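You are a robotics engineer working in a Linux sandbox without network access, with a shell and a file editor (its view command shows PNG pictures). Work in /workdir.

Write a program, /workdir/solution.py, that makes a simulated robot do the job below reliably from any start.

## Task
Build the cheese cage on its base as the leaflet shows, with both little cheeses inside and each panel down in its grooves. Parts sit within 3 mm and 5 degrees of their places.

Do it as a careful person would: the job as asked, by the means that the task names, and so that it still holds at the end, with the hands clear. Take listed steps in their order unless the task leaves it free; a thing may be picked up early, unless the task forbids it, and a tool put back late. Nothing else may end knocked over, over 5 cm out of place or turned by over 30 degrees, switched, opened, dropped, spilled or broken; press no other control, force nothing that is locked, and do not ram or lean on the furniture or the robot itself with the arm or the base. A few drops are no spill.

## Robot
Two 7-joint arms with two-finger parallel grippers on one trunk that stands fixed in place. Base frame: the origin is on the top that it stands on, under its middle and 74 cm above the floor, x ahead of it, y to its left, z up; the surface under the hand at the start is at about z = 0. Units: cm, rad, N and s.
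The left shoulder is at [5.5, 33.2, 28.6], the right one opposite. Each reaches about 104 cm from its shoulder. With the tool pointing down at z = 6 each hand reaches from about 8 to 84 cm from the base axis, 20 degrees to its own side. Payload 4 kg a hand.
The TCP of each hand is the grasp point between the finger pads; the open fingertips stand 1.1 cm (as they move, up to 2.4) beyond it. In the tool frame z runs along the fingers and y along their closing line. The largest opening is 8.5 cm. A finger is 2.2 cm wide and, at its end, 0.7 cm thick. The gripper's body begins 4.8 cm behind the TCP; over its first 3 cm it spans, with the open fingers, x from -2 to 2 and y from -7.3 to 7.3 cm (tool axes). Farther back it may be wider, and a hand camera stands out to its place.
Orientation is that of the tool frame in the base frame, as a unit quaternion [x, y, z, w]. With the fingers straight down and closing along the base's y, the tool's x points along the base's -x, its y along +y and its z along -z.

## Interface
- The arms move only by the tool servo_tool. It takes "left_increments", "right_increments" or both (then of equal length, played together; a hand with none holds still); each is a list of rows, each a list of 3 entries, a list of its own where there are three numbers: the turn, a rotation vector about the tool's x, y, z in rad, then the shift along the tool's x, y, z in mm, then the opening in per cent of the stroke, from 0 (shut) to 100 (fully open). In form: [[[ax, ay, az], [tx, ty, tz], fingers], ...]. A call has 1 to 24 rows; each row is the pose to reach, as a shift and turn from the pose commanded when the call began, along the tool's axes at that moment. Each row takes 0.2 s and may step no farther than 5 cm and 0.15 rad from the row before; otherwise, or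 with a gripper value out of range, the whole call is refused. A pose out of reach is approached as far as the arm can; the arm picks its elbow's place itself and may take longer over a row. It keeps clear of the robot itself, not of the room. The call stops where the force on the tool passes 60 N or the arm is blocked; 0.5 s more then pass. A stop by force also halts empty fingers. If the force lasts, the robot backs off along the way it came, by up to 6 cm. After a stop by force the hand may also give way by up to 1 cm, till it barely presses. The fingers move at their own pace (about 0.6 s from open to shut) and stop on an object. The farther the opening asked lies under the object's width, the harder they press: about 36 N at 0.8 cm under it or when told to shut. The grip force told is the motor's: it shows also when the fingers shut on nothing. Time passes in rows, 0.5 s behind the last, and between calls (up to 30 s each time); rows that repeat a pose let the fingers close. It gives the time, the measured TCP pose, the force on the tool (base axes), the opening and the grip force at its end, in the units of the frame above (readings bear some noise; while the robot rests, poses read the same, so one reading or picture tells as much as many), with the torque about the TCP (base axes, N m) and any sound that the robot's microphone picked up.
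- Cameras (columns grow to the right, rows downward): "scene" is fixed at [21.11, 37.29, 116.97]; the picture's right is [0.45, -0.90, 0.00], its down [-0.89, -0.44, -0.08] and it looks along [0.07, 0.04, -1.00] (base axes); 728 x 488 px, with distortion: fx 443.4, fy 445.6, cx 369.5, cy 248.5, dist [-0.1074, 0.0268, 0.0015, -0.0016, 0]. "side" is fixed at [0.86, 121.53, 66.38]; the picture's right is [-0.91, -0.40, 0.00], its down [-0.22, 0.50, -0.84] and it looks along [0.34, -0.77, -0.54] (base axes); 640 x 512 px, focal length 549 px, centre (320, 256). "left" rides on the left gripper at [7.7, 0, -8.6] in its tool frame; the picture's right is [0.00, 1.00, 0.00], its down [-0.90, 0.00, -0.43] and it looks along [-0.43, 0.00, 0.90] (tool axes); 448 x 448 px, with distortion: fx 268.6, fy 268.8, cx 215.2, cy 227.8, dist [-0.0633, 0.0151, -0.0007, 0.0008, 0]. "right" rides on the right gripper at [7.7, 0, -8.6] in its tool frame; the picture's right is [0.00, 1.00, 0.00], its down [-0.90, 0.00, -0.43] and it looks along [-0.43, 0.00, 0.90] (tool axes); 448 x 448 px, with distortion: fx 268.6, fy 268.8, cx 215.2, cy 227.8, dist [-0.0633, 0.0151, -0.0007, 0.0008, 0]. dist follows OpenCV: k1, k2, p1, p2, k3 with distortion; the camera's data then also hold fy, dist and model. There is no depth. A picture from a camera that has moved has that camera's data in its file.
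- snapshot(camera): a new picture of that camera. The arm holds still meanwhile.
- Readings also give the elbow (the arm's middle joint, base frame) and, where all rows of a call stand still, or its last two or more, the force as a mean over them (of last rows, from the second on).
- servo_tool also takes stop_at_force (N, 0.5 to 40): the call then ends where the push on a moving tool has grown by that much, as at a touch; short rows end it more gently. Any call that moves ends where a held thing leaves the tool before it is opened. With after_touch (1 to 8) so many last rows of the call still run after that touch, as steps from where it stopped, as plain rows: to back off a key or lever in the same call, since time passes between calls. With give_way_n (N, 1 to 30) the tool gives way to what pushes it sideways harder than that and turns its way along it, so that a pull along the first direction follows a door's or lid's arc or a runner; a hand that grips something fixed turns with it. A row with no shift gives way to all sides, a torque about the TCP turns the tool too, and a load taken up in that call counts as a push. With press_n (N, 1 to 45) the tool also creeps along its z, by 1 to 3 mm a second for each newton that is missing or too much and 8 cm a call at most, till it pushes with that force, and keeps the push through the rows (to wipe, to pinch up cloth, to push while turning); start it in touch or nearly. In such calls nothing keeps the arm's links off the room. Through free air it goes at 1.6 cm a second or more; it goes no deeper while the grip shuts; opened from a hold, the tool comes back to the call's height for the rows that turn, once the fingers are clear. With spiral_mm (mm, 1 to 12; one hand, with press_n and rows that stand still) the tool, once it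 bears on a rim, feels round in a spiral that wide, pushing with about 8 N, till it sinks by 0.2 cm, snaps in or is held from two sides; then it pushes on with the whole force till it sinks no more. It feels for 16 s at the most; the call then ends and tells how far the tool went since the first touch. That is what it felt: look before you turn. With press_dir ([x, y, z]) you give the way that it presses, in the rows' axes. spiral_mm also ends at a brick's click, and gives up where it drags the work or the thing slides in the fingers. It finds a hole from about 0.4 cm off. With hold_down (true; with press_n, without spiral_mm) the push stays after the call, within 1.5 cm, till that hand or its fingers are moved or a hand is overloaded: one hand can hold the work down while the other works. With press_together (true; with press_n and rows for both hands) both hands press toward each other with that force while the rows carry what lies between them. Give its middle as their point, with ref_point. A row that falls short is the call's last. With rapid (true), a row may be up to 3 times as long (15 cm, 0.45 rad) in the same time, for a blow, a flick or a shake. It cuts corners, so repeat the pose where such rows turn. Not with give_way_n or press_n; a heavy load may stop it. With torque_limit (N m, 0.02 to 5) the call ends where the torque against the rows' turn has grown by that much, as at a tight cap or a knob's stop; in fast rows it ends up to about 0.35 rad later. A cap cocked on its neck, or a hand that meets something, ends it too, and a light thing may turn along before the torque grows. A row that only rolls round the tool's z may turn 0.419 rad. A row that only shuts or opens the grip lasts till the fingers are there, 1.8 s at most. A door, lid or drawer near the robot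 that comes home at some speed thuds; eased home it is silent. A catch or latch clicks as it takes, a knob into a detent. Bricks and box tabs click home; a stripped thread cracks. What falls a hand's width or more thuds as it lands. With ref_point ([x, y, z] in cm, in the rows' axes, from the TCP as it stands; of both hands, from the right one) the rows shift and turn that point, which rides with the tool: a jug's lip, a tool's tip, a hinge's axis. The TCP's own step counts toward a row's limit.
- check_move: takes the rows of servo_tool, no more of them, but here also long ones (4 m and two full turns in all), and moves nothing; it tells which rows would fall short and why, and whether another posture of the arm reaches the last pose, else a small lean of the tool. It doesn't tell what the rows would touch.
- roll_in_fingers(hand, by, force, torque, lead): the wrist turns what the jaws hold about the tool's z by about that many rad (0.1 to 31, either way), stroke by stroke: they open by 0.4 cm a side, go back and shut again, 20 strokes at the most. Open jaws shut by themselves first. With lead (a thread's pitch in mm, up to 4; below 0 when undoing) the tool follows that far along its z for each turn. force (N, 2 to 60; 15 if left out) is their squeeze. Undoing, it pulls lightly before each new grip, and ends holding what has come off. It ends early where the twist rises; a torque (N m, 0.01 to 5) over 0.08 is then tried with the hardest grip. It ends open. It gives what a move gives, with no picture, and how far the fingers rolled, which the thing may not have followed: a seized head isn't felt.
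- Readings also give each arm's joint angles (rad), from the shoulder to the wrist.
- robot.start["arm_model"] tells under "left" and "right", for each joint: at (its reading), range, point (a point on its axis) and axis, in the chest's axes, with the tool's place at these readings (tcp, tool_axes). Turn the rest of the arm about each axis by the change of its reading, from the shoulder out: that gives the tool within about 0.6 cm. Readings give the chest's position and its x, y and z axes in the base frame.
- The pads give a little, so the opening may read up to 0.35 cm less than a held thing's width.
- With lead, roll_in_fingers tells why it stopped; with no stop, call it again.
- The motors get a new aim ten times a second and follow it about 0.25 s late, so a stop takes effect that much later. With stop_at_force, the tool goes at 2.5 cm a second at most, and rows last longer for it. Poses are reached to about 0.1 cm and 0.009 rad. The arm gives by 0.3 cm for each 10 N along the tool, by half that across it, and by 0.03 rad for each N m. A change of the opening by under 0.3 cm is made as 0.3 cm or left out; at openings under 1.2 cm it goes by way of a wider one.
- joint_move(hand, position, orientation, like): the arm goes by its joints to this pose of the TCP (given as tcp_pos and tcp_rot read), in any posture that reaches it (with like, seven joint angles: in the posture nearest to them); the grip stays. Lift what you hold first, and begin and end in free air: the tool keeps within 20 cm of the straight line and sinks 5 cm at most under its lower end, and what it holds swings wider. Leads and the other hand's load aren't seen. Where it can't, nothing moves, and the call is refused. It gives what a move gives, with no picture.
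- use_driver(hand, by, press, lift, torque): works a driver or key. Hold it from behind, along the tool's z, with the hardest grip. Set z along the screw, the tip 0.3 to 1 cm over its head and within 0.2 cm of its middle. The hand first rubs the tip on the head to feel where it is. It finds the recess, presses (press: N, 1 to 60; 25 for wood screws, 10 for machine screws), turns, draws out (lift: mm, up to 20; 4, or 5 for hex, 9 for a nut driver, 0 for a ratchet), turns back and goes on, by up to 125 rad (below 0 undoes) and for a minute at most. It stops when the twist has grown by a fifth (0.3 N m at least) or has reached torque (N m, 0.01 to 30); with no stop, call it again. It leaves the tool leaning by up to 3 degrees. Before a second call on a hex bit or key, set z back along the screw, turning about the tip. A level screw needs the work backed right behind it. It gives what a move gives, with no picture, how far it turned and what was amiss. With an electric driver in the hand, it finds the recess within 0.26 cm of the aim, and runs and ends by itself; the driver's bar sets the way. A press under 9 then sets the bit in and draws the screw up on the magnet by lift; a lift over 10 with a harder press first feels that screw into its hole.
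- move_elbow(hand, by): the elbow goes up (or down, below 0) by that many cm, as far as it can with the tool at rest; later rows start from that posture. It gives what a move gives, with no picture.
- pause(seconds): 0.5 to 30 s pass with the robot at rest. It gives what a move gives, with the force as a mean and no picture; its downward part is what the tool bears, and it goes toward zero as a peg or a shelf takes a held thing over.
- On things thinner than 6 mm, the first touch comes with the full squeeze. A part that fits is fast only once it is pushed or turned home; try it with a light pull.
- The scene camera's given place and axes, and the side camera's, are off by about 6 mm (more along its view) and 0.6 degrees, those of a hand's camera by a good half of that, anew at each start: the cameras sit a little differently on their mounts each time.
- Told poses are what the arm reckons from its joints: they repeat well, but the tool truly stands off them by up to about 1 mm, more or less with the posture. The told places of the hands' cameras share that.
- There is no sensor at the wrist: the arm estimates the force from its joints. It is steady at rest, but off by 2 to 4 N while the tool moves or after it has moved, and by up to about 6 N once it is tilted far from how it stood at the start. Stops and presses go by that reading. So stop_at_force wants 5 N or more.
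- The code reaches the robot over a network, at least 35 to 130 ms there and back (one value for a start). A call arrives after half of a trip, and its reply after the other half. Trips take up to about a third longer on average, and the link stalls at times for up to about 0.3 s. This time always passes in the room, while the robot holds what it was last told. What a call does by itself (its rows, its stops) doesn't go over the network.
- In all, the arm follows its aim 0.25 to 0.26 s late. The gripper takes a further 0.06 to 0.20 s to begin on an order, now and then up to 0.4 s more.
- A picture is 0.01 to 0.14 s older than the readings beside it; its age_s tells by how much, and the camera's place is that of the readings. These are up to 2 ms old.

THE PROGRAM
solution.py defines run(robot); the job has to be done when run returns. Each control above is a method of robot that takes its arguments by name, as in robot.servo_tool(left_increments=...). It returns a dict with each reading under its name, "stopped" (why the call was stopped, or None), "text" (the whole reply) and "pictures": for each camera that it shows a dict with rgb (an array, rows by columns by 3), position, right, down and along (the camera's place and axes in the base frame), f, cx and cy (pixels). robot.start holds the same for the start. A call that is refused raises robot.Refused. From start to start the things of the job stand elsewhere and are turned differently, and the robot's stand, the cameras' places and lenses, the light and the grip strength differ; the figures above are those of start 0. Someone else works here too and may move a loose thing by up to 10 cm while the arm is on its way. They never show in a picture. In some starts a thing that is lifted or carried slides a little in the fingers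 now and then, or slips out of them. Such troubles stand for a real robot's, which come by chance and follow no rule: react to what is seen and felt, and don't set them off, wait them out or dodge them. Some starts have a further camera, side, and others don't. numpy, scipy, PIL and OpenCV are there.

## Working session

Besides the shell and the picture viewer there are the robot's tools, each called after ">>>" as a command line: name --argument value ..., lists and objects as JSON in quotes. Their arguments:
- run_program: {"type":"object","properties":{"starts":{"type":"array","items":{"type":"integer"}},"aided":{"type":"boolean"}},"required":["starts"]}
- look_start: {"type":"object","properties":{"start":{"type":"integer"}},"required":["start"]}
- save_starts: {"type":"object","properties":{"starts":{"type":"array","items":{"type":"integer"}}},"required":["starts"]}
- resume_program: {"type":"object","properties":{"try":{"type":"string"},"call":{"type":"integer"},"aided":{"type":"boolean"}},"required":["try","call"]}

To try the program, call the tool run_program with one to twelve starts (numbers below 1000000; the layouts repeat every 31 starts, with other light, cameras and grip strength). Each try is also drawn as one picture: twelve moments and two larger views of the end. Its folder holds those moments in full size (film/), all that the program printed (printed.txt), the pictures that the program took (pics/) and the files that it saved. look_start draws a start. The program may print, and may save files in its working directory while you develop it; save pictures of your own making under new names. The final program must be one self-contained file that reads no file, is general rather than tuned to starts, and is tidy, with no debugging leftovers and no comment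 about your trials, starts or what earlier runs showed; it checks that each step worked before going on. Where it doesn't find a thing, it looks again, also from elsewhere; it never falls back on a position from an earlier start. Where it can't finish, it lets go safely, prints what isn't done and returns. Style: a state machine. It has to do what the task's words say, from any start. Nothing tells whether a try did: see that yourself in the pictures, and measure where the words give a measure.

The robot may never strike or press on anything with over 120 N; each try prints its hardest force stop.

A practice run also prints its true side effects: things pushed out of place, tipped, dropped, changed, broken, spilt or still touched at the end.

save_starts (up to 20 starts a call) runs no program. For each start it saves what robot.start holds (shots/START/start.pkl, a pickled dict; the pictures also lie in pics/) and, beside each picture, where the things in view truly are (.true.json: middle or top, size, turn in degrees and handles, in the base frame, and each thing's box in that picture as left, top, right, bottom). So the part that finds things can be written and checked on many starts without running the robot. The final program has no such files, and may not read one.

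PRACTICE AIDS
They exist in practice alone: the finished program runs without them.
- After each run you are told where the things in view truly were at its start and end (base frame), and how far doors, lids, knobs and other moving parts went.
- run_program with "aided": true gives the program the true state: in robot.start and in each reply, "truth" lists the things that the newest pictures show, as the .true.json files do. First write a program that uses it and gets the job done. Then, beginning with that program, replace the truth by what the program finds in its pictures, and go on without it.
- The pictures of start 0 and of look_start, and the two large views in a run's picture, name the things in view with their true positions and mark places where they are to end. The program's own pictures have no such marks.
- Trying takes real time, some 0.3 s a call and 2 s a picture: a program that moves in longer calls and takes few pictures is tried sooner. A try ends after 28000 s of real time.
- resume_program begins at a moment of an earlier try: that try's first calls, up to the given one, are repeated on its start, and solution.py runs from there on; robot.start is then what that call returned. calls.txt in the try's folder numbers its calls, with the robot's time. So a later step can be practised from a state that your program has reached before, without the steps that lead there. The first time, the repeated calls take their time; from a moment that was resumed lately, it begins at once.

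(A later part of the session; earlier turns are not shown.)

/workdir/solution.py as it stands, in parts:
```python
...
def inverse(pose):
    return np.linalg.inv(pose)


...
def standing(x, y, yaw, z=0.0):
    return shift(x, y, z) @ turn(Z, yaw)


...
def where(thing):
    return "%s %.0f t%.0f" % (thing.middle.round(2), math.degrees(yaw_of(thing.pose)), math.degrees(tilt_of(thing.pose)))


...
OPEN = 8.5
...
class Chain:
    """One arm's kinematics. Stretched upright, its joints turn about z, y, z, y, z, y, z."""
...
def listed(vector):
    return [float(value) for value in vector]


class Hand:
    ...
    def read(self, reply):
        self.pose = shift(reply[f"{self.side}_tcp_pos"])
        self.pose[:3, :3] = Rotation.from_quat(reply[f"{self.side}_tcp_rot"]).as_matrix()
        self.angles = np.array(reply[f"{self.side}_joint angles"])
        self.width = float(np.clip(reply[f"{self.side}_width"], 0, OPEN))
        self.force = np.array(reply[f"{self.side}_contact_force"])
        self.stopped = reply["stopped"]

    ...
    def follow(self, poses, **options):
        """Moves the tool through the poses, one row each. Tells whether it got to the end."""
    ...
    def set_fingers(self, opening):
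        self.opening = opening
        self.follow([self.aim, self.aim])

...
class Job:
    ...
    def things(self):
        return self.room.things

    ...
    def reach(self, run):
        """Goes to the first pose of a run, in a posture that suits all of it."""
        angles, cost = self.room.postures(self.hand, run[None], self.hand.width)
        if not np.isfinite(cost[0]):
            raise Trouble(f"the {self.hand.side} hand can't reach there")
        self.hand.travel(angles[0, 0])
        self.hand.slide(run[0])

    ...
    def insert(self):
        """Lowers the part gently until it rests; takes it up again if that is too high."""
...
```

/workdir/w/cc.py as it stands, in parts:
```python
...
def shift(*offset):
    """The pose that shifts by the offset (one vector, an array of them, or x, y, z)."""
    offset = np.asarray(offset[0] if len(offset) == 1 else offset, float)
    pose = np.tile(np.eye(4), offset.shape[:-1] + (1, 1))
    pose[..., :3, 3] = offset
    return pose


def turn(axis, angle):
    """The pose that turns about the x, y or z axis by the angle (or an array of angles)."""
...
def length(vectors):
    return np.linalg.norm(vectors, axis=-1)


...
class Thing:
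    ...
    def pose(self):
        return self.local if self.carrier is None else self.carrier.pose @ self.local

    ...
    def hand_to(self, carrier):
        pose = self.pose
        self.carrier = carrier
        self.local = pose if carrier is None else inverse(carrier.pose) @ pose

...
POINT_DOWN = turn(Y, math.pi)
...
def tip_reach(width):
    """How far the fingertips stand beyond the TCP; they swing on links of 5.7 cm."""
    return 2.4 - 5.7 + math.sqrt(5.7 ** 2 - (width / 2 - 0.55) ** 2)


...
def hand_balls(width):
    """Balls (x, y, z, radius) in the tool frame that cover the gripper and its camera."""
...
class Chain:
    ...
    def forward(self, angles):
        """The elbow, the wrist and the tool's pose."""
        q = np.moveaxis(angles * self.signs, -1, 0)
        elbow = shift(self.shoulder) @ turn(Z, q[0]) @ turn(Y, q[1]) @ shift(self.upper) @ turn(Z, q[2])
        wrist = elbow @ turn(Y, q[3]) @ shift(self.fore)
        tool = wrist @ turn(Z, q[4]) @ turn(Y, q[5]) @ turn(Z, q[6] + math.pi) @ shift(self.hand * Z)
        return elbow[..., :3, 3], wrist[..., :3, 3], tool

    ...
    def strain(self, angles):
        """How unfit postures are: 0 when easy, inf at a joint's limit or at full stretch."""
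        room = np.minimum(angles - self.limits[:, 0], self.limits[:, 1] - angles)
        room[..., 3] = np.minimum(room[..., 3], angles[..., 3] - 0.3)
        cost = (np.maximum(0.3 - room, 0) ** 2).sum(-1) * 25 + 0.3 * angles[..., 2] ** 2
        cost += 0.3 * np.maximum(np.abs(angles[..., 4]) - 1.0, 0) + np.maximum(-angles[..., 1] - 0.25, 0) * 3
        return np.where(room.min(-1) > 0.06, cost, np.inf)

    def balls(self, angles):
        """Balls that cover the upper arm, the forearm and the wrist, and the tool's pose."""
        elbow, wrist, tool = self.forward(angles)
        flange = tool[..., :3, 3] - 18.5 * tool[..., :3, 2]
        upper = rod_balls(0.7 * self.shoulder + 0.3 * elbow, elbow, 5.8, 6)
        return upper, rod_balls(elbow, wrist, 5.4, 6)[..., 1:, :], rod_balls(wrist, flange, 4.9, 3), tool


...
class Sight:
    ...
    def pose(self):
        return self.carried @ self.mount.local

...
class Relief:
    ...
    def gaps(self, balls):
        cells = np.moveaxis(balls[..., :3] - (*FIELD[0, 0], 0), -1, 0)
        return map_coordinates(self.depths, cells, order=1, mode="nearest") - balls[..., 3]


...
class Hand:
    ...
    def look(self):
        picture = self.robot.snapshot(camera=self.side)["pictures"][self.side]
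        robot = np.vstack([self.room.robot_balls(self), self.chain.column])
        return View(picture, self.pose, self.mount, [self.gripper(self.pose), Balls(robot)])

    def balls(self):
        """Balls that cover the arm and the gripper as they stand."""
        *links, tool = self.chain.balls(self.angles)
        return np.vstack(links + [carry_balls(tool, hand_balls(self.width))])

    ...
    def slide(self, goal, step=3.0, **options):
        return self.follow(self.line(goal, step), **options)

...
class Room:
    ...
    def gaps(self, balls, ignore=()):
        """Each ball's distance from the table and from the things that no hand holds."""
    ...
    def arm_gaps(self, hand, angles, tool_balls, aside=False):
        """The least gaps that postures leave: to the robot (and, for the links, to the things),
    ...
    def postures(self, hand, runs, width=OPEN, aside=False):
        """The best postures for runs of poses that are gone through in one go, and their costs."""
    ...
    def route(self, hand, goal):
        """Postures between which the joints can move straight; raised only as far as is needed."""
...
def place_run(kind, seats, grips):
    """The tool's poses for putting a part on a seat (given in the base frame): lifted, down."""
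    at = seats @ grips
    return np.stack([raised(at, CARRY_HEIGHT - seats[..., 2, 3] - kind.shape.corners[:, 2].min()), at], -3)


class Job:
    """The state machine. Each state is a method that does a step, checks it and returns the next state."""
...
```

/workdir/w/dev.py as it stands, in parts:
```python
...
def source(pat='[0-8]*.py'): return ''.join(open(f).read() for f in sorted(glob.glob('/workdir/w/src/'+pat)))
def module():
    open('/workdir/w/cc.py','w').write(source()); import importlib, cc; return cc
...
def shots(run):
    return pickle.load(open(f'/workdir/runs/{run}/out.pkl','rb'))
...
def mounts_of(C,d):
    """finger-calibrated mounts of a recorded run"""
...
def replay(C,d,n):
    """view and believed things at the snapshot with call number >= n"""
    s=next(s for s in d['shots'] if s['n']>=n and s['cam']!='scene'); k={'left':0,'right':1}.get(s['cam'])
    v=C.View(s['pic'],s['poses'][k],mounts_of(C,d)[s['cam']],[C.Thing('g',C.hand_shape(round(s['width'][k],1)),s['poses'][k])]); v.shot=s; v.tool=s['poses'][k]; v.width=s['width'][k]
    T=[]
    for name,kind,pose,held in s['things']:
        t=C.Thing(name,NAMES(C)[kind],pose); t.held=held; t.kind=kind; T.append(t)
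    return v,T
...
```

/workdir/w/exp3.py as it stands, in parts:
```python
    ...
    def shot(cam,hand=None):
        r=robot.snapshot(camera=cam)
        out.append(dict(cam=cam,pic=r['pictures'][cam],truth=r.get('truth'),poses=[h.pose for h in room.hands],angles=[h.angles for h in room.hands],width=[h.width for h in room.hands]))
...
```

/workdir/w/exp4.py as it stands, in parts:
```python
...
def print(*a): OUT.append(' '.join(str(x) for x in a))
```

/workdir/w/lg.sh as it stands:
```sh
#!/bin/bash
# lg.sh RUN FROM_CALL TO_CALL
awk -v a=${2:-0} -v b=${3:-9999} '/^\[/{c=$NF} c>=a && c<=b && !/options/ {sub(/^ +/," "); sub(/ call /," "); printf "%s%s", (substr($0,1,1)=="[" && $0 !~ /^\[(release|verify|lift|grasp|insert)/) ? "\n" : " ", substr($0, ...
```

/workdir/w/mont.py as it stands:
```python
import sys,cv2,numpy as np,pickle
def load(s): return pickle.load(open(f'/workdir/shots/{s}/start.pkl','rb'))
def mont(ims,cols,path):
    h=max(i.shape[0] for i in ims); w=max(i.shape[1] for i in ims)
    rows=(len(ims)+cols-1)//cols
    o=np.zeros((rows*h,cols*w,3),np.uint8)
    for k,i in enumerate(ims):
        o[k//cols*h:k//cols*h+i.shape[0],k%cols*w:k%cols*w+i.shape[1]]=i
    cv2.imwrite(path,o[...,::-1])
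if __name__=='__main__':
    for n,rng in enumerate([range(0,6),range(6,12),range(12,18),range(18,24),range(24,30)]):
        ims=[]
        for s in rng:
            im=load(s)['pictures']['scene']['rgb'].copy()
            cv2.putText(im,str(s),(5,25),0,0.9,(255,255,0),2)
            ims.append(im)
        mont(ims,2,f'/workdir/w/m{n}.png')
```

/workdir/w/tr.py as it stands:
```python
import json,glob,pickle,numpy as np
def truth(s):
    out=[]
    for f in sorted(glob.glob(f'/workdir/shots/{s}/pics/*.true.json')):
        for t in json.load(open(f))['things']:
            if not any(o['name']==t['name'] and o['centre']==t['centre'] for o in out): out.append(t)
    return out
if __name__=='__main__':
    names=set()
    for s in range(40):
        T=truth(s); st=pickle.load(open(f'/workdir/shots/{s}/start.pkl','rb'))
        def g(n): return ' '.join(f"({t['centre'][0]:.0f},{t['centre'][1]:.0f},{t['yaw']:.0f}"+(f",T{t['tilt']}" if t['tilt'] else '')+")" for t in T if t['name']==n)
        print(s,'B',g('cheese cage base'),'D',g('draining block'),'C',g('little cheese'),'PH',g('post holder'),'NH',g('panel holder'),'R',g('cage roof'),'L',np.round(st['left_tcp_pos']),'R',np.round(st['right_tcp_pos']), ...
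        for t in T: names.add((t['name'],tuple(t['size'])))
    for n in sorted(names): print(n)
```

```bash
cd /workdir/runs; ../w/lg.sh 017_start148 236 259 | cut -c1-900; ../w/lg.sh 017_start147 245 300 | cut -c1-700;  ../w/lg.sh 017_start147 365 395 | cut -c1-700; cat ../w/t12.py ../w/t13.py ../w/show.py
```

```text
 [grasp] long panel 238  sight (0.84 468)  part (0.77 146)  at [31.87 16.96  5.6 ] 5 t0 off 0.09  shut 0.59 [ 0.  -0.7  0.2] None [lift] long panel 245  lifted 0.59 [ 1.4  1.6 -0.2] None  held 0.59 0.67 [-0.09  0.01 -0.   -0.  ] slid 0.06
[carry] long panel 248
[align] long panel 250  held 0.59 0.80 [-0.09  0.04 -0.01 -0.  ] slid 0.08  base (0.90 713) [-0.08 -0.    0.  ] [insert] long panel 252  held 0.59 0.75 [-0.07  0.35 -0.04 -0.  ] slid 0.55  down [-0.01 -0.02  9.3 ] [1.  0.3 0.2] False 0.59

[choose] long panel 247  plan right long panel [ 67.1  -17.34   5.6 ] 88 t0 cost 0.38 lean 0.15
[approach] long panel 247  sight (0.71 477)  part (0.57 107)  at [ 66.97 -17.25   5.6 ] 87 t0 off 0.21 [grasp] long panel 250  sight (0.64 481)  part (0.50 144)  at [ 66.77 -17.32   5.6 ] 87 t0 off 0.25  shut 0.59 [ 0.  -1.6  3. ] None [lift] long panel 254  lifted 0.59 [ 1.4 -1.1 -0.4] None  held 0.59 0.74 [-0.1   0.04  0.03 -0.  ] slid 0.38
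[carry] long panel 257
[align] long panel 259  held 0.59 0.78 [-0.12 -0.06  0.05 -0.  ] slid 0.24  base (0.87 670) [ 0.09 -0.    0.  ] [insert] long panel 261  held 0.59 0.66 [-0.1  -0.08  0.05 -0.  ] slid 0.03  down [0.1  0.42 5.97] [-0.8 -2.9  0.9] True 0.59
[witness] long panel 267  ?? 271 long gauze panel [50.2, -14.6, 21.0] 97.0 31 err [ 0.13 -1.41  0.68] HELD  witness (0.94 122) [ 0.6   0.04 -0.04 -0.   -0.54 -0.  ]
[align] long panel 275  ?? 277 long gauze panel [49.9, -13.1, 19.8] 98.0 0 err [-0.11  0.46 -0.37] HELD  held 0.59 0.85 [ 0.4  -0.79 -0.48 -0.  ] slid 0.02  base (0.81 330) [-0.04 -0.01 -0.  ] [insert] long panel 277  down [-0.05 -0.01 10.28] [-0.4 -1.2  2.6] True 0.59
[align] long panel 280  ?? 282 long gauze panel [50.0, -13.2, 19.9] 97.0 1 err [-0.1   0.43 -0.42] HELD  held 0.59 0.89 [ 0.41 -0.8  -0.48 -0.  ] slid 0.03  base (0.84 338) [ 0.   -0.07  0.  ] [insert] long panel 282  down [ 0.05  0.1  10.31] [ 0.8 -3.3  3.7] True 0.59
[align] long panel 285  ?? 287 long gauze panel [50.1, -13.3, 19.9] 98.0 1 err [-0.09  0.45 -0.41] HELD  held 0.59 0.88 [ 0.4  -0.79 -0.48 -0.  ] slid 0.01  base (0.82 348) [-0.04  0.03  0.  ] [insert] long panel 287  down [ 0.02  0.07 10.31] [-0.5 -1.8  3.4] True 0.59
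[witness] long panel 291  ?? 295 long gauze panel [50.0, -13.3, 19.9] 98.0 1 err [-0.14  0.46 -0.44] HELD  witness (0.96 123) [0.42 0.06 0.55 0.   0.01 0.  ]
[align] long panel 299  held 0.59 0.77 [ 0.38 -0.37 -0.47 -0.  ] slid 0.01  base (0.81 356) [ 0.04 -0.    0.  ]
 [grasp] short panel 367  sight (0.69 326)  part (0.71 130)  at [ 62.45 -17.16   5.6 ] 87 t0 off 0.09  shut 0.59 [-0.9 -1.2 -1. ] None [lift] short panel 374  lifted 0.59 [ 0.6 -1.  -0.3] None  held 0.59 0.77 [-0.11 -0.12  0.01 -0.  ] slid 0.27
[carry] short panel 377
[align] short panel 379  held 0.59 0.73 [-0.07  0.1   0.03 -0.  ] slid 0.32  base (0.87 925) [ 0.19 -0.02 -0.  ] [insert] short panel 381  held 0.59 0.78 [ 0.    0.01  0.02 -0.  ] slid 0.14  down [0.53 0.1  7.83] [ 1.3 -1.6  2.3] True 0.59
[witness] short panel 389  ?? 392 short gauze panel [43.1, -7.1, 20.9] -173.0 23 err [-1.21 -0.12  0.52] HELD  witness (0.74 123) [ 0.34 -0.01 -0.09  0.   -0.41 -0.  ]
[align] short panel 395  held 0.59 0.85 [ 0.39 -0.03 -0.38 -0.  ] slid 0.03  base (0.86 698) [ 0.04 -0.04  0.  ]
from dev import *
from show import draw
C=module(); d=shots(sys.argv[1]); ims=[]
for n in sys.argv[2].split(','):
    v,T=replay(C,d,int(n)); 
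    if len(sys.argv)>3:
        nxt=next(s for s in d['shots'] if s['n']>=int(sys.argv[3])); v2,T=replay(C,d,nxt['n']); v.mount=v2.mount
    tr=[C.Trace(v,t,T).measure(3) for t in T]
    im=draw(v,tr,scale=1.5); cv2.putText(im,str(v.shot['n']),(5,25),0,.8,(255,255,0),2); ims.append(im)
mont(ims,2,'a.png')
from dev import *
C=module(); d=shots(sys.argv[1]); ims=[]
for n in sys.argv[2].split(','):
    v,T=replay(C,d,int(n))
    im=cv2.resize(v.lens['rgb'],None,fx=1.5,fy=1.5,interpolation=cv2.INTER_CUBIC); im=(255*(im/255.)**0.6).astype(np.uint8)
    cv2.putText(im,str(v.shot['n']),(5,25),0,.8,(255,255,0),2); ims.append(im)
mont(ims,2,'a.png')
from dev import *
def draw(view,traces,scale=2,crop=None,extra=None):
    im=cv2.resize(view.lens['rgb'],None,fx=scale,fy=scale,interpolation=cv2.INTER_CUBIC)
    im=(255*(im/255.)**0.75).astype(np.uint8)
    for t in traces:
        if t.view is not view or not len(t.points): continue
        m=np.abs(t.misses())
        for p,w,e in zip(t.pixels(),t.weights,m):
            c=(0,255,0) if w>.5 and e<.6 else (255,255,0) if w>.5 and e<1.2 else (255,0,0)
            q=((p+.5)*scale-.5)
            cv2.circle(im,(int(q[0]*16),int(q[1]*16)),14,c,-1,cv2.LINE_AA,4)
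    if crop: im=im[int(crop[1]*scale):int(crop[3]*scale),int(crop[0]*scale):int(crop[2]*scale)]
    return im
```

```bash
cd /workdir/w; python3 t12.py 017_start147 253,261,265,271
```

```text
(no output)
```

View /workdir/w/a.png

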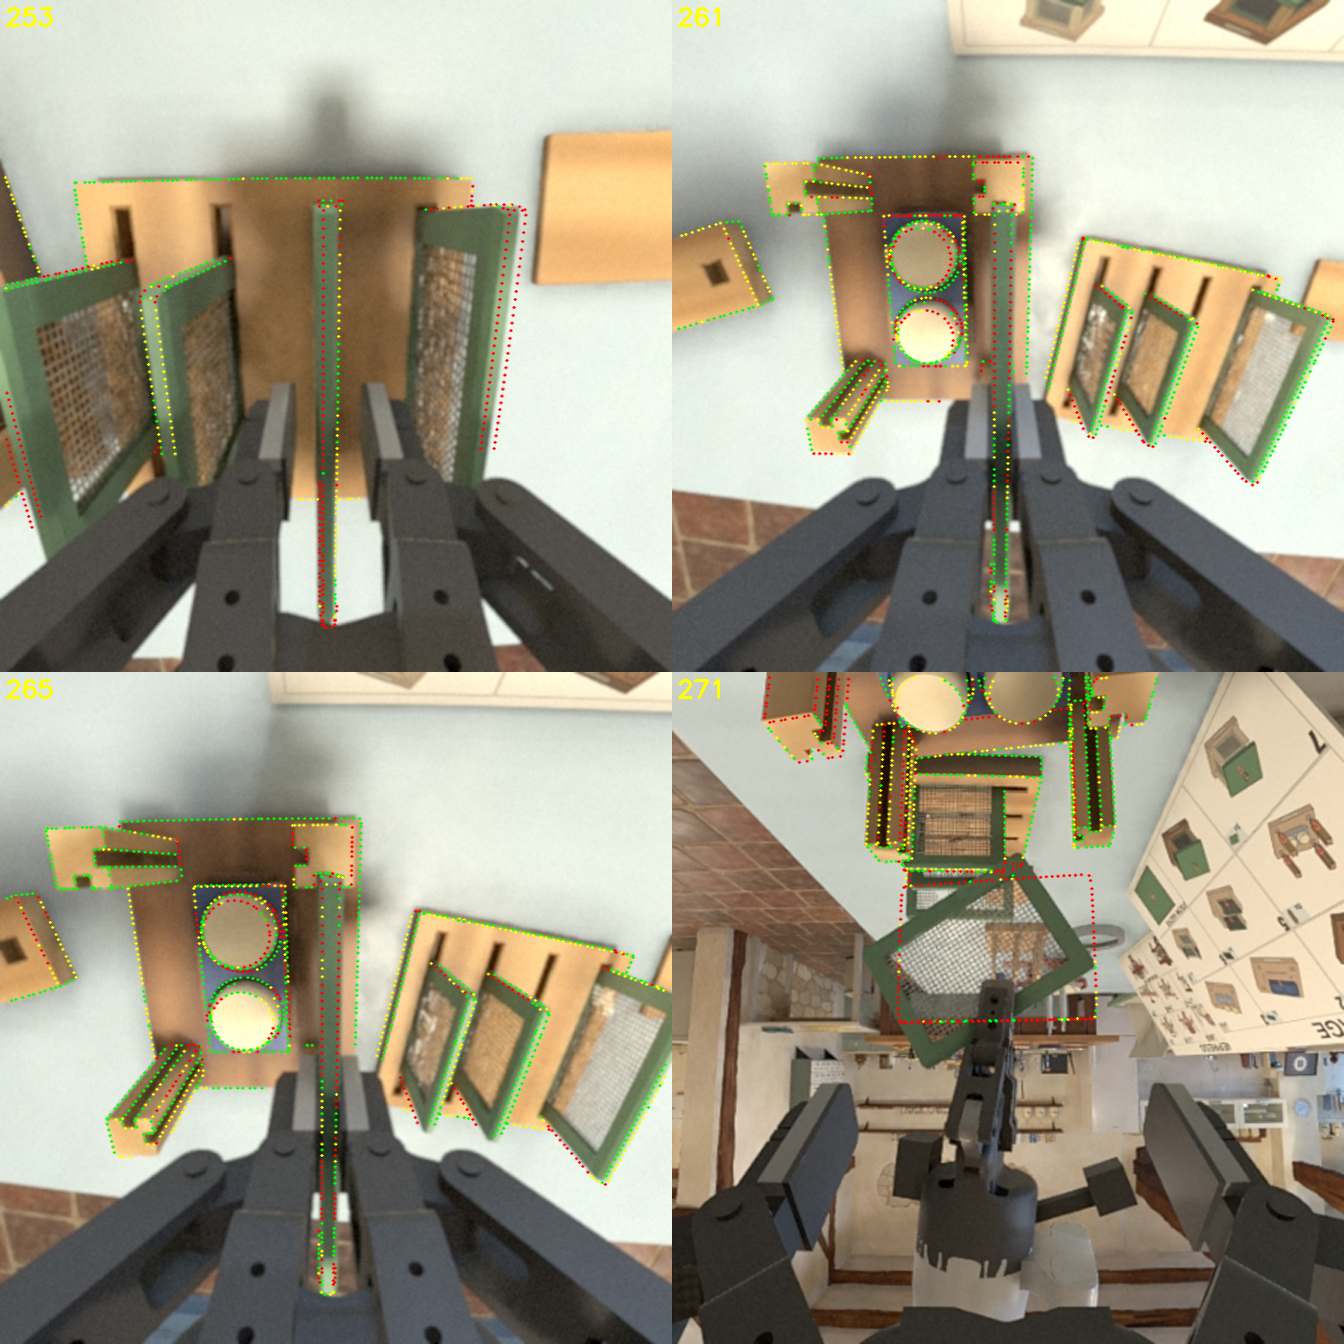

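```bash
cd /workdir/w; cat >> dev.py <<'E'
class FakeRobot:
    class Refused(Exception): pass
    def __init__(self,d): self.start=d['start']
def job_at(C,d,n):
    """a Job with the beliefs of the snapshot at call >= n (no clutter)"""
    job=C.Job(FakeRobot(d)); v,T=replay(C,d,n); s=v.shot; job.lost=[]
    for k,h in enumerate(job.room.hands):
        h.pose=h.aim=s['poses'][k]; h.angles=s['angles'][k]; h.width=h.opening=s['width'][k]; h.mount=mounts_of(C,d)[h.side]
    job.room.things=T; job.base=next(t for t in T if t.shape is C.BASE); job.hand=job.room.hands[s['cam']=='right']
    for t in T:
        if t.held: t.hand_to(min(job.room.hands,key=lambda h:np.linalg.norm(h.pose[:3,3]-t.middle)))
    job.room.unseen=job.room.clutter
    return job,v
E
cat > t25.py <<'E'
from dev import *
C=module()
for run,n in (('017_start142',207),('017_start145',216),('017_start143',335)):
    d=shots(run); job,v=job_at(C,d,n); h=job.hand; part=h.load
    kind=next(k for k in C.KINDS if k.shape is part.shape)
    print(run,h.side,'now',h.angles,h.pose[:3,3]); 
    for p in kind.places:
        seat=job.base.pose@p
        if any(t is not part and t.shape is part.shape and C.length(t.pose[:3,3]-seat[:3,3])<1 for t in job.things): continue
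        for a in kind.turns:
            run_=C.place_run(kind,seat@C.turn(C.Z,a),np.linalg.inv(part.local))
            ang,c=job.room.postures(h,run_[None],h.width); print(' seat',seat[:3,3],'cost',c,run_[0,:3,3],run_[0,:3,2]); print(ang[0])
            b=C.hand_balls(h.width); print('  gaps',job.room.arm_gaps(h,ang[0],b[b[:,3]>1])[:,0],'strain',h.chain.strain(ang[0]))
            if np.isfinite(c[0]):
                for w in job.room.route(h,ang[0,0]): print('   leg',w,h.chain.forward(w)[2][:3,3])
print(h.chain.limits.T)
E
python3 t25.py
```

```text
017_start142 left now [-2.37  0.18 -0.5   2.17 -0.56  1.3   2.4 ] [16.14 55.03 25.97]
 seat [17.37 28.78  2.6 ] cost [1.79] [17.27 28.32 25.93] [ 0.14  0.67 -0.73]
[[ 1.71  0.09  0.45  2.26  0.31  1.48 -2.76]
 [ 1.63  0.55  0.45  2.46  0.23  0.83 -2.75]]
  gaps [2.48 2.53] strain [0.09 1.38]
   leg [ 0.89  0.08  0.2   2.05  0.1   1.51 -1.73] [20.09 25.16 26.84]
   leg [ 1.71  0.09  0.45  2.26  0.31  1.48 -2.76] [17.27 28.32 25.93]
017_start145 left now [-0.86  0.1   0.08  2.12  0.48  1.34 -2.42] [ 6.01 56.26 26.07]
 seat [21.33 42.44  2.6 ] cost [0.1] [21.31 42.82 26.12] [ 0.02 -0.57 -0.82]
[[-1.48  0.16 -0.45  2.06 -0.25  1.45  2.64]
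 [-1.43  0.52 -0.45  2.27 -0.16  0.9   2.64]]
  gaps [5. 5.] strain [0.06 0.1 ]
   leg [-1.48  0.16 -0.45  2.06 -0.25  1.45  2.64] [21.31 42.82 26.12]
017_start143 left now [ 0.15  0.51 -0.53  1.62 -0.12  1.55  2.48] [28.37 10.72 25.41]
 seat [19.32 31.63  2.6 ] cost [inf] [19.23 31.26 25.4 ] [ 0.13  0.55 -0.82]
[[ 1.11 -0.09  0.    2.33  0.38  1.4  -2.61]
 [ 1.11  0.32  0.    2.58  0.53  0.8  -2.92]]
  gaps [1.16 1.34] strain [0.26  inf]
 seat [19.32 31.63  2.6 ] cost [1.85] [19.41 32.   25.4 ] [-0.13 -0.55 -0.82]
[[-1.66  0.01 -0.9   2.24 -0.31  1.42  2.7 ]
 [-1.42  0.53 -0.9   2.47 -0.03  0.75  2.34]]
  gaps [2.83 2.97] strain [0.25 1.67]
   leg [-1.66  0.01 -0.9   2.24 -0.31  1.42  2.7 ] [19.41 32.   25.4 ]
[[-3.05 -2.2  -3.05  0.03 -3.05 -2.04 -3.05]
 [ 3.05  2.2   3.05  2.53  3.05  2.04  3.05]]
```

```bash
cd /workdir/w; cat > t26.py <<'E'
from dev import *
C=module(); d=shots('017_start141'); last=None
for s in d['shots']:
    if s['n']>145: break
    t=[ (o['centre'],o['yaw'],o['tilt']) for o in s['truth'] or [] if 'long gauze' in o['name']]
    if t!=last and t: print(s['n'],t); last=t
for n in (77,85,93,96,122,126):
    job,v=job_at(C,d,n); h=job.hand; print(v.shot['n'],h.angles,h.pose[:3,3],h.pose[:3,2],h.pose[:3,0], 'gap',job.room.gaps(h.balls()).min(), job.room.gaps(h.balls()).argmin())
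E
python3 t26.py; sed -n 72,98p ../runs/017_start141/calls.txt | tr '\n' ';'
```

```text
7 [([73.2, -6.0, 5.6], 88.0, 0), ([68.8, -5.9, 5.6], 88.0, 0)]
77 [([73.5, -6.2, 5.6], 88.0, 3), ([68.8, -5.9, 5.6], 88.0, 0)]
85 [([72.9, -6.5, 5.5], 86.0, 7), ([69.5, -6.1, 5.5], 86.0, 7)]
93 [([72.9, -6.5, 5.5], 86.0, 7), ([69.4, -6.1, 5.5], 86.0, 7)]
77 [ 0.34  0.93  0.02  1.22 -0.29  0.45  0.43] [77.35  5.13 10.72] [ 0.47 -0.27 -0.84] [ 0.73 -0.42  0.54] gap 0.12092384342623996 21
85 [ 0.33  0.93  0.    1.23 -0.27  0.43  0.41] [77.37  5.14 10.68] [ 0.47 -0.28 -0.84] [ 0.73 -0.41  0.55] gap 0.11534999967870496 21
93 [ 0.32  0.93 -0.01  1.22 -0.25  0.44  0.39] [77.42  5.13 10.69] [ 0.47 -0.28 -0.84] [ 0.73 -0.41  0.55] gap 0.11784128765068846 21
98 [ 0.34  1.15 -0.    0.99 -0.25  0.44  0.37] [81.64  2.64  3.08] [ 0.47 -0.28 -0.84] [ 0.73 -0.41  0.55] gap 0.062772406721598 25
122 [ 0.64  1.21  0.44  1.09  0.55 -0.1  -1.  ] [87.91 -1.27  7.76] [ 0.81 -0.21 -0.54] [ 0.53 -0.14  0.84] gap 1.1007147656773366 15
126 [ 0.44  1.47  0.05  0.52  0.64  0.21 -0.76] [95.15 -3.22  2.9 ] [ 0.81 -0.21 -0.54] [ 0.53 -0.14  0.84] gap 1.0636058820254635 18
72 150.6 s joint_move;73 152.6 s joint_move;74 158.3 s joint_move;75 160.2 s joint_move;76 161.0 s servo_tool;77 161.1 s snapshot;78 162.6 s servo_tool;79 164.6 s servo_tool;80 166.4 s servo_tool;81 167.8 s servo_tool;82 170.2 s joint_move;83 171.6 s joint_move;84 172.4 s servo_tool;85 172.6 s snapshot;86 174.1 s servo_tool;87 176.1 s servo_tool;88 177.5 s servo_tool;89 179.0 s servo_tool;90 181.3 s joint_move;91 182.7 s joint_move;92 183.6 s servo_tool;93 183.7 s snapshot;94 185.2 s servo_tool;95 187.0 s servo_tool;96 187.9 s servo_tool;97 188.7 s servo_tool;98 188.8 s snapshot;
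```

```bash
cd /workdir/w; cat > exp5.py <<'E'

def run(robot):
    chain = Chain(MODEL, CHEST)
    q = np.array(robot.start["left_joint angles"]); print(q)
    def go(a):
        goal = chain.forward(a)[2]
        try:
            r = robot.joint_move(hand="left", position=listed(goal[:3, 3]), orientation=listed(Rotation.from_matrix(goal[:3, :3]).as_quat()), like=listed(a))
            print("ok", a, "->", np.array(r["left_joint angles"]), r["stopped"], r["clock"]); return True
        except robot.Refused as e:
            print("refused", a, e); return False
    goal = np.array(GOAL)
    if not go(goal):
        for a in np.linspace(q, goal, 9)[1:]: go(a)
        go(q)
E
cat > bake.py <<'E'
from dev import *
d=shots(sys.argv[2])
open('/workdir/solution.py','w').write(source()+'\nMODEL=%r\nMODELS=%r\nCHEST=%r\n%s\n'%(d['start']['arm_model']['left'],d['start']['arm_model'],list(d['start']['chest position']),sys.argv[3])+open(sys.argv[1]).read())
E
python3 bake.py exp5.py 017_start145 'GOAL=[-1.48,0.16,-0.45,2.06,-0.25,1.45,2.64]'; sed -n 214,220p ../runs/017_start145/calls.txt
```

```text
214 386.8 s snapshot
215 388.4 s servo_tool
216 390.0 s servo_tool
217 391.6 s servo_tool
218 391.7 s snapshot
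219 392.7 s servo_tool
```

>>> resume_program --try "runs/017_start145" --call 217

```text
start 145: the program ran to its end; ended at 413 s after 10 calls; force stops 0; side effects: cc post3 is still touched; picture: runs/018_start145/film.png
truly, at the start (base frame, cm): cheese cage base middle [28.6, 48.2, 1.6], turned -178.0 degrees; grooved post middle [5.6, 74.3, 6.6], turned -90.0 degrees; grooved post middle [5.6, 68.3, 6.6], turned -90.0 degrees; grooved post middle [5.6, 62.3, 6.6], turned -90.0 degrees; grooved post middle [5.7, 56.3, 6.6], turned -90.0 degrees; draining block middle [30.1, 78.2, 0.9], turned -92.0 degrees; little cheese middle [44.7, 40.3, 1.1], turned -132.0 degrees; little cheese middle [40.9, 27.1, 1.1], turned -121.0 degrees; long gauze panel middle [23.0, 20.5, 5.6], turned 2.0 degrees; long gauze panel middle [22.8, 24.9, 5.6], turned 2.0 degrees; short gauze panel middle [22.6, 29.3, 5.6], turned 2.0 degrees; short gauze panel middle [22.5, 33.7, 5.6], turned 2.0 degrees; cage roof middle [50.0, 72.5, 2.7], turned 178.0 degrees; leaflet middle [60.2, 39.8, 13.3], turned -89.0 degrees; oak stave middle [26.3, -14.3, 5.2], turned -90.0 degrees; oak stave middle [21.5, -14.3, 5.2], turned -90.0 degrees
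truly, at the end (base frame, cm): cheese cage base middle [28.6, 48.2, 1.6], turned -178.0 degrees; grooved post middle [35.8, 54.0, 6.8], turned -177.0 degrees; grooved post middle [36.2, 43.1, 6.8], turned 92.0 degrees; grooved post middle [20.8, 53.3, 6.8], turned -88.0 degrees; grooved post middle [21.2, 42.6, 21.3], turned 2.0 degrees; draining block middle [28.5, 48.2, 3.5], turned -177.0 degrees; little cheese middle [25.7, 48.0, 4.9], turned 95.0 degrees; little cheese middle [31.4, 48.3, 4.9], turned -134.0 degrees; long gauze panel middle [23.0, 20.5, 5.6], turned 2.0 degrees; long gauze panel middle [22.8, 24.9, 5.6], turned 2.0 degrees; short gauze panel middle [22.6, 29.3, 5.6], turned 2.0 degrees; short gauze panel middle [22.5, 33.7, 5.6], turned 2.0 degrees; cage roof middle [50.0, 72.5, 2.7], turned 178.0 degrees; panel holder middle [22.7, 27.1, 1.1], turned 2.0 degrees; post holder middle [5.6, 65.3, 1.2], turned -90.0 degrees; leaflet middle [60.2, 39.8, 13.3], turned -89.0 degrees
[-0.86  0.1   0.08  2.12  0.48  1.34 -2.42]
refused [-1.48  0.16 -0.45  2.06 -0.25  1.45  2.64] it found no way there; nothing moved
ok [-0.94  0.11  0.01  2.11  0.39  1.36 -1.79] -> [-0.9   0.11  0.06  2.11  0.38  1.36 -1.78] None 394.3
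ok [-1.02  0.11 -0.05  2.1   0.29  1.37 -1.16] -> [-0.94  0.11  0.03  2.1   0.29  1.37 -1.15] None 396.9
ok [-1.09  0.12 -0.12  2.1   0.2   1.38 -0.52] -> [-0.99  0.12  0.    2.1   0.2   1.38 -0.51] None 399.5
ok [-1.17  0.13 -0.19  2.09  0.11  1.4   0.11] -> [-1.12  0.13 -0.12  2.09  0.11  1.4   0.12] None 402.1
ok [-1.25  0.14 -0.25  2.08  0.02  1.41  0.74] -> [-1.17  0.13 -0.16  2.08  0.02  1.41  0.76] None 404.8
ok [-1.33  0.14 -0.32  2.07 -0.07  1.42  1.37] -> [-1.29  0.14 -0.28  2.08 -0.07  1.42  1.38] None 407.3
ok [-1.4   0.15 -0.38  2.07 -0.16  1.44  2.01] -> [-1.35  0.15 -0.32  2.07 -0.16  1.44  2.02] None 410.0
ok [-1.48  0.16 -0.45  2.06 -0.25  1.45  2.64] -> [-1.42  0.15 -0.37  2.06 -0.26  1.46  2.66] None 412.6
refused [-0.86  0.1   0.08  2.12  0.48  1.34 -2.42] it found no way there; nothing moved
```

```bash
cd /workdir/w; grep -n "panel" ../runs/017_start144/log.txt | grep "plan\|carry" | cut -c1-90; cat > expc.py <<'E'

# ---- dev: a job rebuilt from a recorded run
import sys, pickle
sys.path.insert(0, '/workdir/w')
import dev, types
C = types.SimpleNamespace(**globals())
def rebuilt(robot, run, n):
    job, v = dev.job_at(C, dev.shots(run), n)
    job.room.robot = robot
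    for h in job.room.hands:
        h.robot = robot; h.read(robot.start); h.aim = h.pose; h.opening = 0 if h.load else h.width
    return job
def truth_of(r, word): return [(t['centre'], t['yaw'], t['tilt']) for t in r.get('truth') or [] if word in t['name']]
E
cat > exp6.py <<'E'
def run(robot):
    job = rebuilt(robot, '017_start144', N); h = job.hand; part = h.load; print(h.side, where(part))
    goal = standing(48, -24, 0.3, 15.5) @ inverse(part.local)
    job.reach(goal[None]); h.set_fingers(3); robot.pause(seconds=1); job.things.remove(part); h.set_fingers(OPEN)
    r = robot.snapshot(camera=h.side); print(truth_of(r, 'gauze'))
E
cat > mkx.py <<'E'
from dev import *
open('/workdir/solution.py','w').write(source()+open('expc.py').read()+'\n'+(sys.argv[2] if len(sys.argv)>2 else '')+'\n'+open(sys.argv[1]).read())
E
```

```text
193:  plan right long panel [ 68.64 -16.84   5.6 ] 90 t0 cost 1.10 lean 0.15
197:  plan right long panel [ 68.64 -16.84   5.6 ] 90 t0 cost 0.35 lean 0.15
211:[carry] long panel call 233
224:  plan right long panel [ 72.92 -17.01   5.6 ] 89 t0 cost 0.79 lean 0.45
238:[carry] long panel call 264
251:  plan right short panel [ 59.69 -16.87   5.6 ] 89 t0 cost 0.22 lean 0.00
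265:[carry] short panel call 288
278:  plan right short panel [ 64.01 -16.93   5.6 ] 89 t0 cost 0.12 lean 0.00
292:[carry] short panel call 313
```

```bash
cd /workdir/w; python3 mkx.py exp6.py 'N=232'; sed -n 231,235p ../runs/017_start144/calls.txt
```

```text
231 406.6 s servo_tool
232 408.2 s servo_tool
233 408.3 s snapshot
234 411.8 s joint_move
235 412.5 s servo_tool
```

>>> resume_program --try "runs/017_start144" --call 233 --aided true

```text
start 144: the program ran to its end; ended at 419 s after 6 calls; force stops 0; side effects: none; picture: runs/019_start144/film.png
truly, at the start (base frame, cm): cheese cage base middle [44.2, 3.1, 1.6], turned -107.0 degrees; grooved post middle [18.4, -23.5, 6.6], turned 17.0 degrees; grooved post middle [24.1, -21.8, 6.6], turned 17.0 degrees; grooved post middle [29.9, -20.0, 6.6], turned 17.0 degrees; grooved post middle [35.6, -18.3, 6.6], turned 17.0 degrees; draining block middle [14.2, -6.5, 0.9], turned -32.0 degrees; little cheese middle [44.7, -27.2, 1.1], turned 67.0 degrees; little cheese middle [86.1, -1.0, 1.1], turned -136.0 degrees; long gauze panel middle [72.9, -17.0, 5.6], turned 89.0 degrees; long gauze panel middle [68.5, -17.0, 5.6], turned 89.0 degrees; short gauze panel middle [64.1, -16.9, 5.6], turned 89.0 degrees; short gauze panel middle [59.7, -16.9, 5.6], turned 89.0 degrees; cage roof middle [20.8, 10.4, 2.7], turned -5.0 degrees; leaflet middle [52.0, 31.7, 13.3], turned 1.0 degrees; panel holder middle [66.3, -17.0, 1.1], turned 89.0 degrees; post holder middle [27.0, -20.9, 1.2], turned 17.0 degrees
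truly, at the end (base frame, cm): cheese cage base middle [44.2, 3.1, 1.6], turned -107.0 degrees; grooved post middle [41.2, 11.8, 6.8], turned -108.0 degrees; grooved post middle [47.2, -5.7, 6.8], turned 73.0 degrees; grooved post middle [51.7, 8.5, 6.8], turned 163.0 degrees; grooved post middle [36.7, -2.4, 6.8], turned -17.0 degrees; draining block middle [44.1, 3.0, 3.5], turned 73.0 degrees; little cheese middle [43.4, 0.4, 4.9], turned 50.0 degrees; little cheese middle [45.0, 5.7, 4.9], turned 118.0 degrees; long gauze panel middle [72.9, -17.0, 5.6], turned 89.0 degrees; long gauze panel middle [46.4, -18.9, 0.3], turned 17.0 degrees; short gauze panel middle [64.1, -16.9, 5.6], turned 89.0 degrees; short gauze panel middle [59.7, -16.9, 5.6], turned 89.0 degrees; cage roof middle [20.8, 10.4, 2.7], turned -5.0 degrees; panel holder middle [66.3, -17.0, 1.1], turned 89.0 degrees; post holder middle [27.0, -20.9, 1.2], turned 17.0 degrees; leaflet middle [15.0, 58.1, 13.3], turned 180.0 degrees
right [ 68.4  -16.86  20.39] 89 t0
[([72.9, -17.0, 5.6], 89.0, 0), ([46.4, -18.9, 0.3], 17.0, 90), ([64.1, -16.9, 5.6], 89.0, 0), ([59.7, -16.9, 5.6], 89.0, 0)]
```

```bash
cd /workdir/w; cat >> exp6.py <<'E'
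    c = [t for t in truth_of(r, 'gauze') if t[2] > 60][0]; F = standing(c[0][0], c[0][1], math.radians(c[1]))
    def at(x, y, z): return F @ shift(x, y, z) @ turn(Z, TURN) @ POINT_DOWN
    h.set_fingers(0); job.reach(np.array([at(0, 0, 10), at(0, -4.35, 3)]))
    for name, y in (('table', -7), ('gauze', 0), ('bar', -4.35)):
        h.slide(at(0, y, 3.6)); h.slide(at(0, y, 1.8), step=0.06, stop_at_force=6); print(name, h.pose[2, 3] - tip_reach(0), h.force)
        h.slide(at(0, y, 3.6))
    h.set_fingers(2.8); h.slide(at(0, -4.35, 12)); h.look(); h.slide(at(0, -4.35, 3.6)); h.slide(at(0, -4.35, 1.8), step=0.06, stop_at_force=6); print('both', h.pose[2, 3] - tip_reach(h.width), h.force, h.width)
    z = h.pose[2, 3] - tip_reach(h.width) + tip_reach(1.2) + 0.05
    h.slide(at(0, -4.35, z)); h.look(); h.set_fingers(0); print('shut', h.width, h.force, h.pose[2, 3] - tip_reach(h.width)); h.look()
    h.slide(at(0, -4.35, z + 2), step=0.3); print(h.width, h.stopped); r = robot.snapshot(camera=h.side); print(truth_of(r, 'long gauze'))
    h.slide(at(0, -4.35, z + 14), step=1); print(h.width, h.stopped); r = robot.snapshot(camera=h.side); print(truth_of(r, 'long gauze'))
    robot.pause(seconds=15); r = robot.snapshot(camera=h.side); print(truth_of(r, 'long gauze'))
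E
python3 mkx.py exp6.py 'N=232; TURN=0'
```

```text
(no output)
```

>>> resume_program --try "runs/017_start144" --call 233 --aided true

```text
start 144: the program ran to its end; ended at 473 s after 33 calls; force stops 0; side effects: none; picture: runs/020_start144/film.png
truly, at the start (base frame, cm): cheese cage base middle [44.2, 3.1, 1.6], turned -107.0 degrees; grooved post middle [18.4, -23.5, 6.6], turned 17.0 degrees; grooved post middle [24.1, -21.8, 6.6], turned 17.0 degrees; grooved post middle [29.9, -20.0, 6.6], turned 17.0 degrees; grooved post middle [35.6, -18.3, 6.6], turned 17.0 degrees; draining block middle [14.2, -6.5, 0.9], turned -32.0 degrees; little cheese middle [44.7, -27.2, 1.1], turned 67.0 degrees; little cheese middle [86.1, -1.0, 1.1], turned -136.0 degrees; long gauze panel middle [72.9, -17.0, 5.6], turned 89.0 degrees; long gauze panel middle [68.5, -17.0, 5.6], turned 89.0 degrees; short gauze panel middle [64.1, -16.9, 5.6], turned 89.0 degrees; short gauze panel middle [59.7, -16.9, 5.6], turned 89.0 degrees; cage roof middle [20.8, 10.4, 2.7], turned -5.0 degrees; leaflet middle [52.0, 31.7, 13.3], turned 1.0 degrees; panel holder middle [66.3, -17.0, 1.1], turned 89.0 degrees; post holder middle [27.0, -20.9, 1.2], turned 17.0 degrees
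truly, at the end (base frame, cm): cheese cage base middle [44.2, 3.1, 1.6], turned -107.0 degrees; grooved post middle [41.2, 11.8, 6.8], turned -108.0 degrees; grooved post middle [47.2, -5.7, 6.8], turned 73.0 degrees; grooved post middle [51.7, 8.5, 6.8], turned 163.0 degrees; grooved post middle [36.7, -2.4, 6.8], turned -17.0 degrees; draining block middle [44.1, 3.0, 3.5], turned 73.0 degrees; little cheese middle [43.4, 0.4, 4.9], turned 50.0 degrees; little cheese middle [45.0, 5.7, 4.9], turned 118.0 degrees; long gauze panel middle [72.9, -17.0, 5.6], turned 89.0 degrees; long gauze panel middle [49.6, -29.2, 0.3], turned 17.0 degrees; short gauze panel middle [64.1, -16.9, 5.6], turned 89.0 degrees; short gauze panel middle [59.7, -16.9, 5.6], turned 89.0 degrees; cage roof middle [20.8, 10.4, 2.7], turned -5.0 degrees; panel holder middle [66.3, -17.0, 1.1], turned 89.0 degrees; post holder middle [27.0, -20.9, 1.2], turned 17.0 degrees; leaflet middle [15.0, 58.1, 13.3], turned 180.0 degrees
right [ 68.41 -16.87  20.42] 89 t0
[([72.9, -17.0, 5.6], 89.0, 0), ([49.6, -29.2, 0.3], 17.0, 90), ([64.1, -16.9, 5.6], 89.0, 0), ([59.7, -16.9, 5.6], 89.0, 0)]
table -0.0034028589551078348 [ 0.6  1.2 -0.5]
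gauze 0.606597141044892 [ 1.7  0.1 -0.9]
bar 0.586597141044892 [-1.   0.6  0.1]
both 0.6137335052359352 [0.5 1.  0.7] 2.8
shut 0.0 [-0.1 -0.8 -1.4] 0.6665971410448921
0.0 None
[([72.9, -17.0, 5.6], 89.0, 0), ([49.6, -29.2, 0.3], 17.0, 90)]
0.0 None
[([72.9, -17.0, 5.6], 89.0, 0), ([49.6, -29.2, 0.3], 17.0, 90)]
[([72.9, -17.0, 5.6], 89.0, 0), ([49.6, -29.2, 0.3], 17.0, 90)]
```

```bash
cd /workdir/w; cat > exp6.py <<'E'
def run(robot):
    job = rebuilt(robot, '017_start144', N); h = job.hand; part = h.load
    goal = standing(48, -24, 0.3, 15.5) @ inverse(part.local)
    job.reach(goal[None]); h.set_fingers(3); robot.pause(seconds=1); job.things.remove(part); h.set_fingers(OPEN)
    def tr():
        r = robot.snapshot(camera=h.side); return [t for t in truth_of(r, 'gauze') if t[0][1] < -10 and t[0][0] < 57][0]
    c = tr(); print(c); F = standing(c[0][0], c[0][1], math.radians(c[1]))
    s = -1 if c[0][1] > -24 else 1
    def at(x, y, z, t=0): return F @ shift(x, s * y, z) @ turn(Z, t) @ POINT_DOWN
    h.set_fingers(0); job.reach(np.array([at(0, 4.95, 10), at(0, 4.95, 3)]))
    for lap in (0.2, 0.4, 0.6):
        y = 4.95 + 0.7 - lap
        h.slide(at(0, y, 3.6)); h.slide(at(0, y, 2.0), step=0.06, stop_at_force=8); print(lap, h.pose[2, 3] - tip_reach(0), h.force, tr())
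        h.aim = h.pose; h.follow([h.aim] * 6, press_n=12); print('  press', h.pose[2, 3] - tip_reach(0), h.force, h.stopped, tr())
        h.follow([h.aim] * 6, press_n=12, hold_down=True); print('  hold', h.pose[2, 3] - tip_reach(0), h.force, h.stopped, tr())
        h.slide(at(0, y, 3.6)); print('  up', tr())
    h.set_fingers(6); h.slide(at(0, 0, 6))
    for t in (math.pi / 4 * s,):
        p = (6.7 - 1.5, 4.95 - 1.5)
        h.slide(at(*p, 5, t)); h.slide(at(*p, tip_reach(4) + 0.1, t), step=0.2, stop_at_force=8); print(h.pose[2, 3] - tip_reach(6)); h.opening = 6.5
        h.set_fingers(0); print('corner', h.width, tr())
E
python3 mkx.py exp6.py 'N=232'; cat >> ../solution.py <<'E'
E
sed -i 's/h.set_fingers(6); h.slide(at(0, 0, 6))/h.set_fingers(7); h.slide(at(0, 0, 6))/; s/p = (6.7 - 1.5, 4.95 - 1.5)/p = (6.7 - 0.9, 4.95 - 0.9)/' ../solution.py
```

```text
(no output)
```

>>> resume_program --try "runs/017_start144" --call 233 --aided true

```text
start 144: the program ran to its end; ended at 465 s after 43 calls; force stops 0; side effects: none; picture: runs/021_start144/film.png
truly, at the start (base frame, cm): cheese cage base middle [44.2, 3.1, 1.6], turned -107.0 degrees; grooved post middle [18.4, -23.5, 6.6], turned 17.0 degrees; grooved post middle [24.1, -21.8, 6.6], turned 17.0 degrees; grooved post middle [29.9, -20.0, 6.6], turned 17.0 degrees; grooved post middle [35.6, -18.3, 6.6], turned 17.0 degrees; draining block middle [14.2, -6.5, 0.9], turned -32.0 degrees; little cheese middle [44.7, -27.2, 1.1], turned 67.0 degrees; little cheese middle [86.1, -1.0, 1.1], turned -136.0 degrees; long gauze panel middle [72.9, -17.0, 5.6], turned 89.0 degrees; long gauze panel middle [68.5, -17.0, 5.6], turned 89.0 degrees; short gauze panel middle [64.1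, -16.9, 5.6], turned 89.0 degrees; short gauze panel middle [59.7, -16.9, 5.6], turned 89.0 degrees; cage roof middle [20.8, 10.4, 2.7], turned -5.0 degrees; leaflet middle [52.0, 31.7, 13.3], turned 1.0 degrees; panel holder middle [66.3, -17.0, 1.1], turned 89.0 degrees; post holder middle [27.0, -20.9, 1.2], turned 17.0 degrees
truly, at the end (base frame, cm): cheese cage base middle [44.2, 3.1, 1.6], turned -107.0 degrees; grooved post middle [41.2, 11.8, 6.8], turned -108.0 degrees; grooved post middle [47.2, -5.7, 6.8], turned 73.0 degrees; grooved post middle [51.7, 8.5, 6.8], turned 163.0 degrees; grooved post middle [36.7, -2.4, 6.8], turned -17.0 degrees; draining block middle [44.1, 3.0, 3.5], turned 73.0 degrees; little cheese middle [43.4, 0.4, 4.9], turned 50.0 degrees; little cheese middle [45.0, 5.7, 4.9], turned 118.0 degrees; long gauze panel middle [72.9, -17.0, 5.6], turned 89.0 degrees; long gauze panel middle [46.3, -18.9, 0.3], turned 17.0 degrees; short gauze panel middle [64.1, -16.9, 5.6], turned 89.0 degrees; short gauze panel middle [59.7, -16.9, 5.6], turned 89.0 degrees; cage roof middle [20.8, 10.4, 2.7], turned -5.0 degrees; panel holder middle [66.3, -17.0, 1.1], turned 89.0 degrees; post holder middle [27.0, -20.9, 1.2], turned 17.0 degrees; small beech board middle [84.0, -11.0, 0.4], turned 0.0 degrees
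([48.0, -23.9, 5.0], 17.0, 0)
0.2 -0.013402858955108066 [-3.4  0.4  9.4] ([46.3, -18.9, 0.3], 17.0, 90)
  press -0.013402858955108066 [-4.1  0.3 11.9] None ([46.3, -18.9, 0.3], 17.0, 90)
  hold -0.013402858955108066 [-4.1  0.1 11.7] None ([46.3, -18.9, 0.3], 17.0, 90)
  up ([46.3, -18.9, 0.3], 17.0, 90)
0.4 0.006597141044891952 [0.9 0.7 0.1] ([46.3, -18.9, 0.3], 17.0, 90)
  press -0.0034028589551078348 [-2.2  0.4 12.4] None ([46.3, -18.9, 0.3], 17.0, 90)
  hold -0.0034028589551078348 [-2.3  0.3 12.3] None ([46.3, -18.9, 0.3], 17.0, 90)
  up ([46.3, -18.9, 0.3], 17.0, 90)
0.6 0.006597141044891952 [ 1.4 -0.2 -1.2] ([46.3, -18.9, 0.3], 17.0, 90)
  press -0.0034028589551078348 [-2.5 -0.5 11.8] None ([46.3, -18.9, 0.3], 17.0, 90)
  hold -0.0034028589551078348 [-3.1 -0.5 14. ] None ([46.3, -18.9, 0.3], 17.0, 90)
  up ([46.3, -18.9, 0.3], 17.0, 90)
-0.17660081995874188
corner 0.0 ([46.3, -18.9, 0.3], 17.0, 90)
```

```bash
cd /workdir/w; sed -i 's/standing(48, -24, 0.3, 15.5) @ inverse(part.local)/standing(48, -24, 0.3, 3) @ turn(X, 0.35) @ inverse(part.local)/; s/h.set_fingers(3); robot.pause(seconds=1)/h.set_fingers(8); h.slide(raised(h.aim, 10)); robot.pause(seconds=1)/; s/h.set_fingers(6); h.slide(at(0, 0, 6))/h.set_fingers(7); h.slide(at(0, 0, 6))/; s/p = (6.7 - 1.5, 4.95 - 1.5)/p = (6.7 - 0.9, 4.95 - 0.9)/' exp6.py; python3 mkx.py exp6.py 'N=232'
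```

```text
(no output)
```

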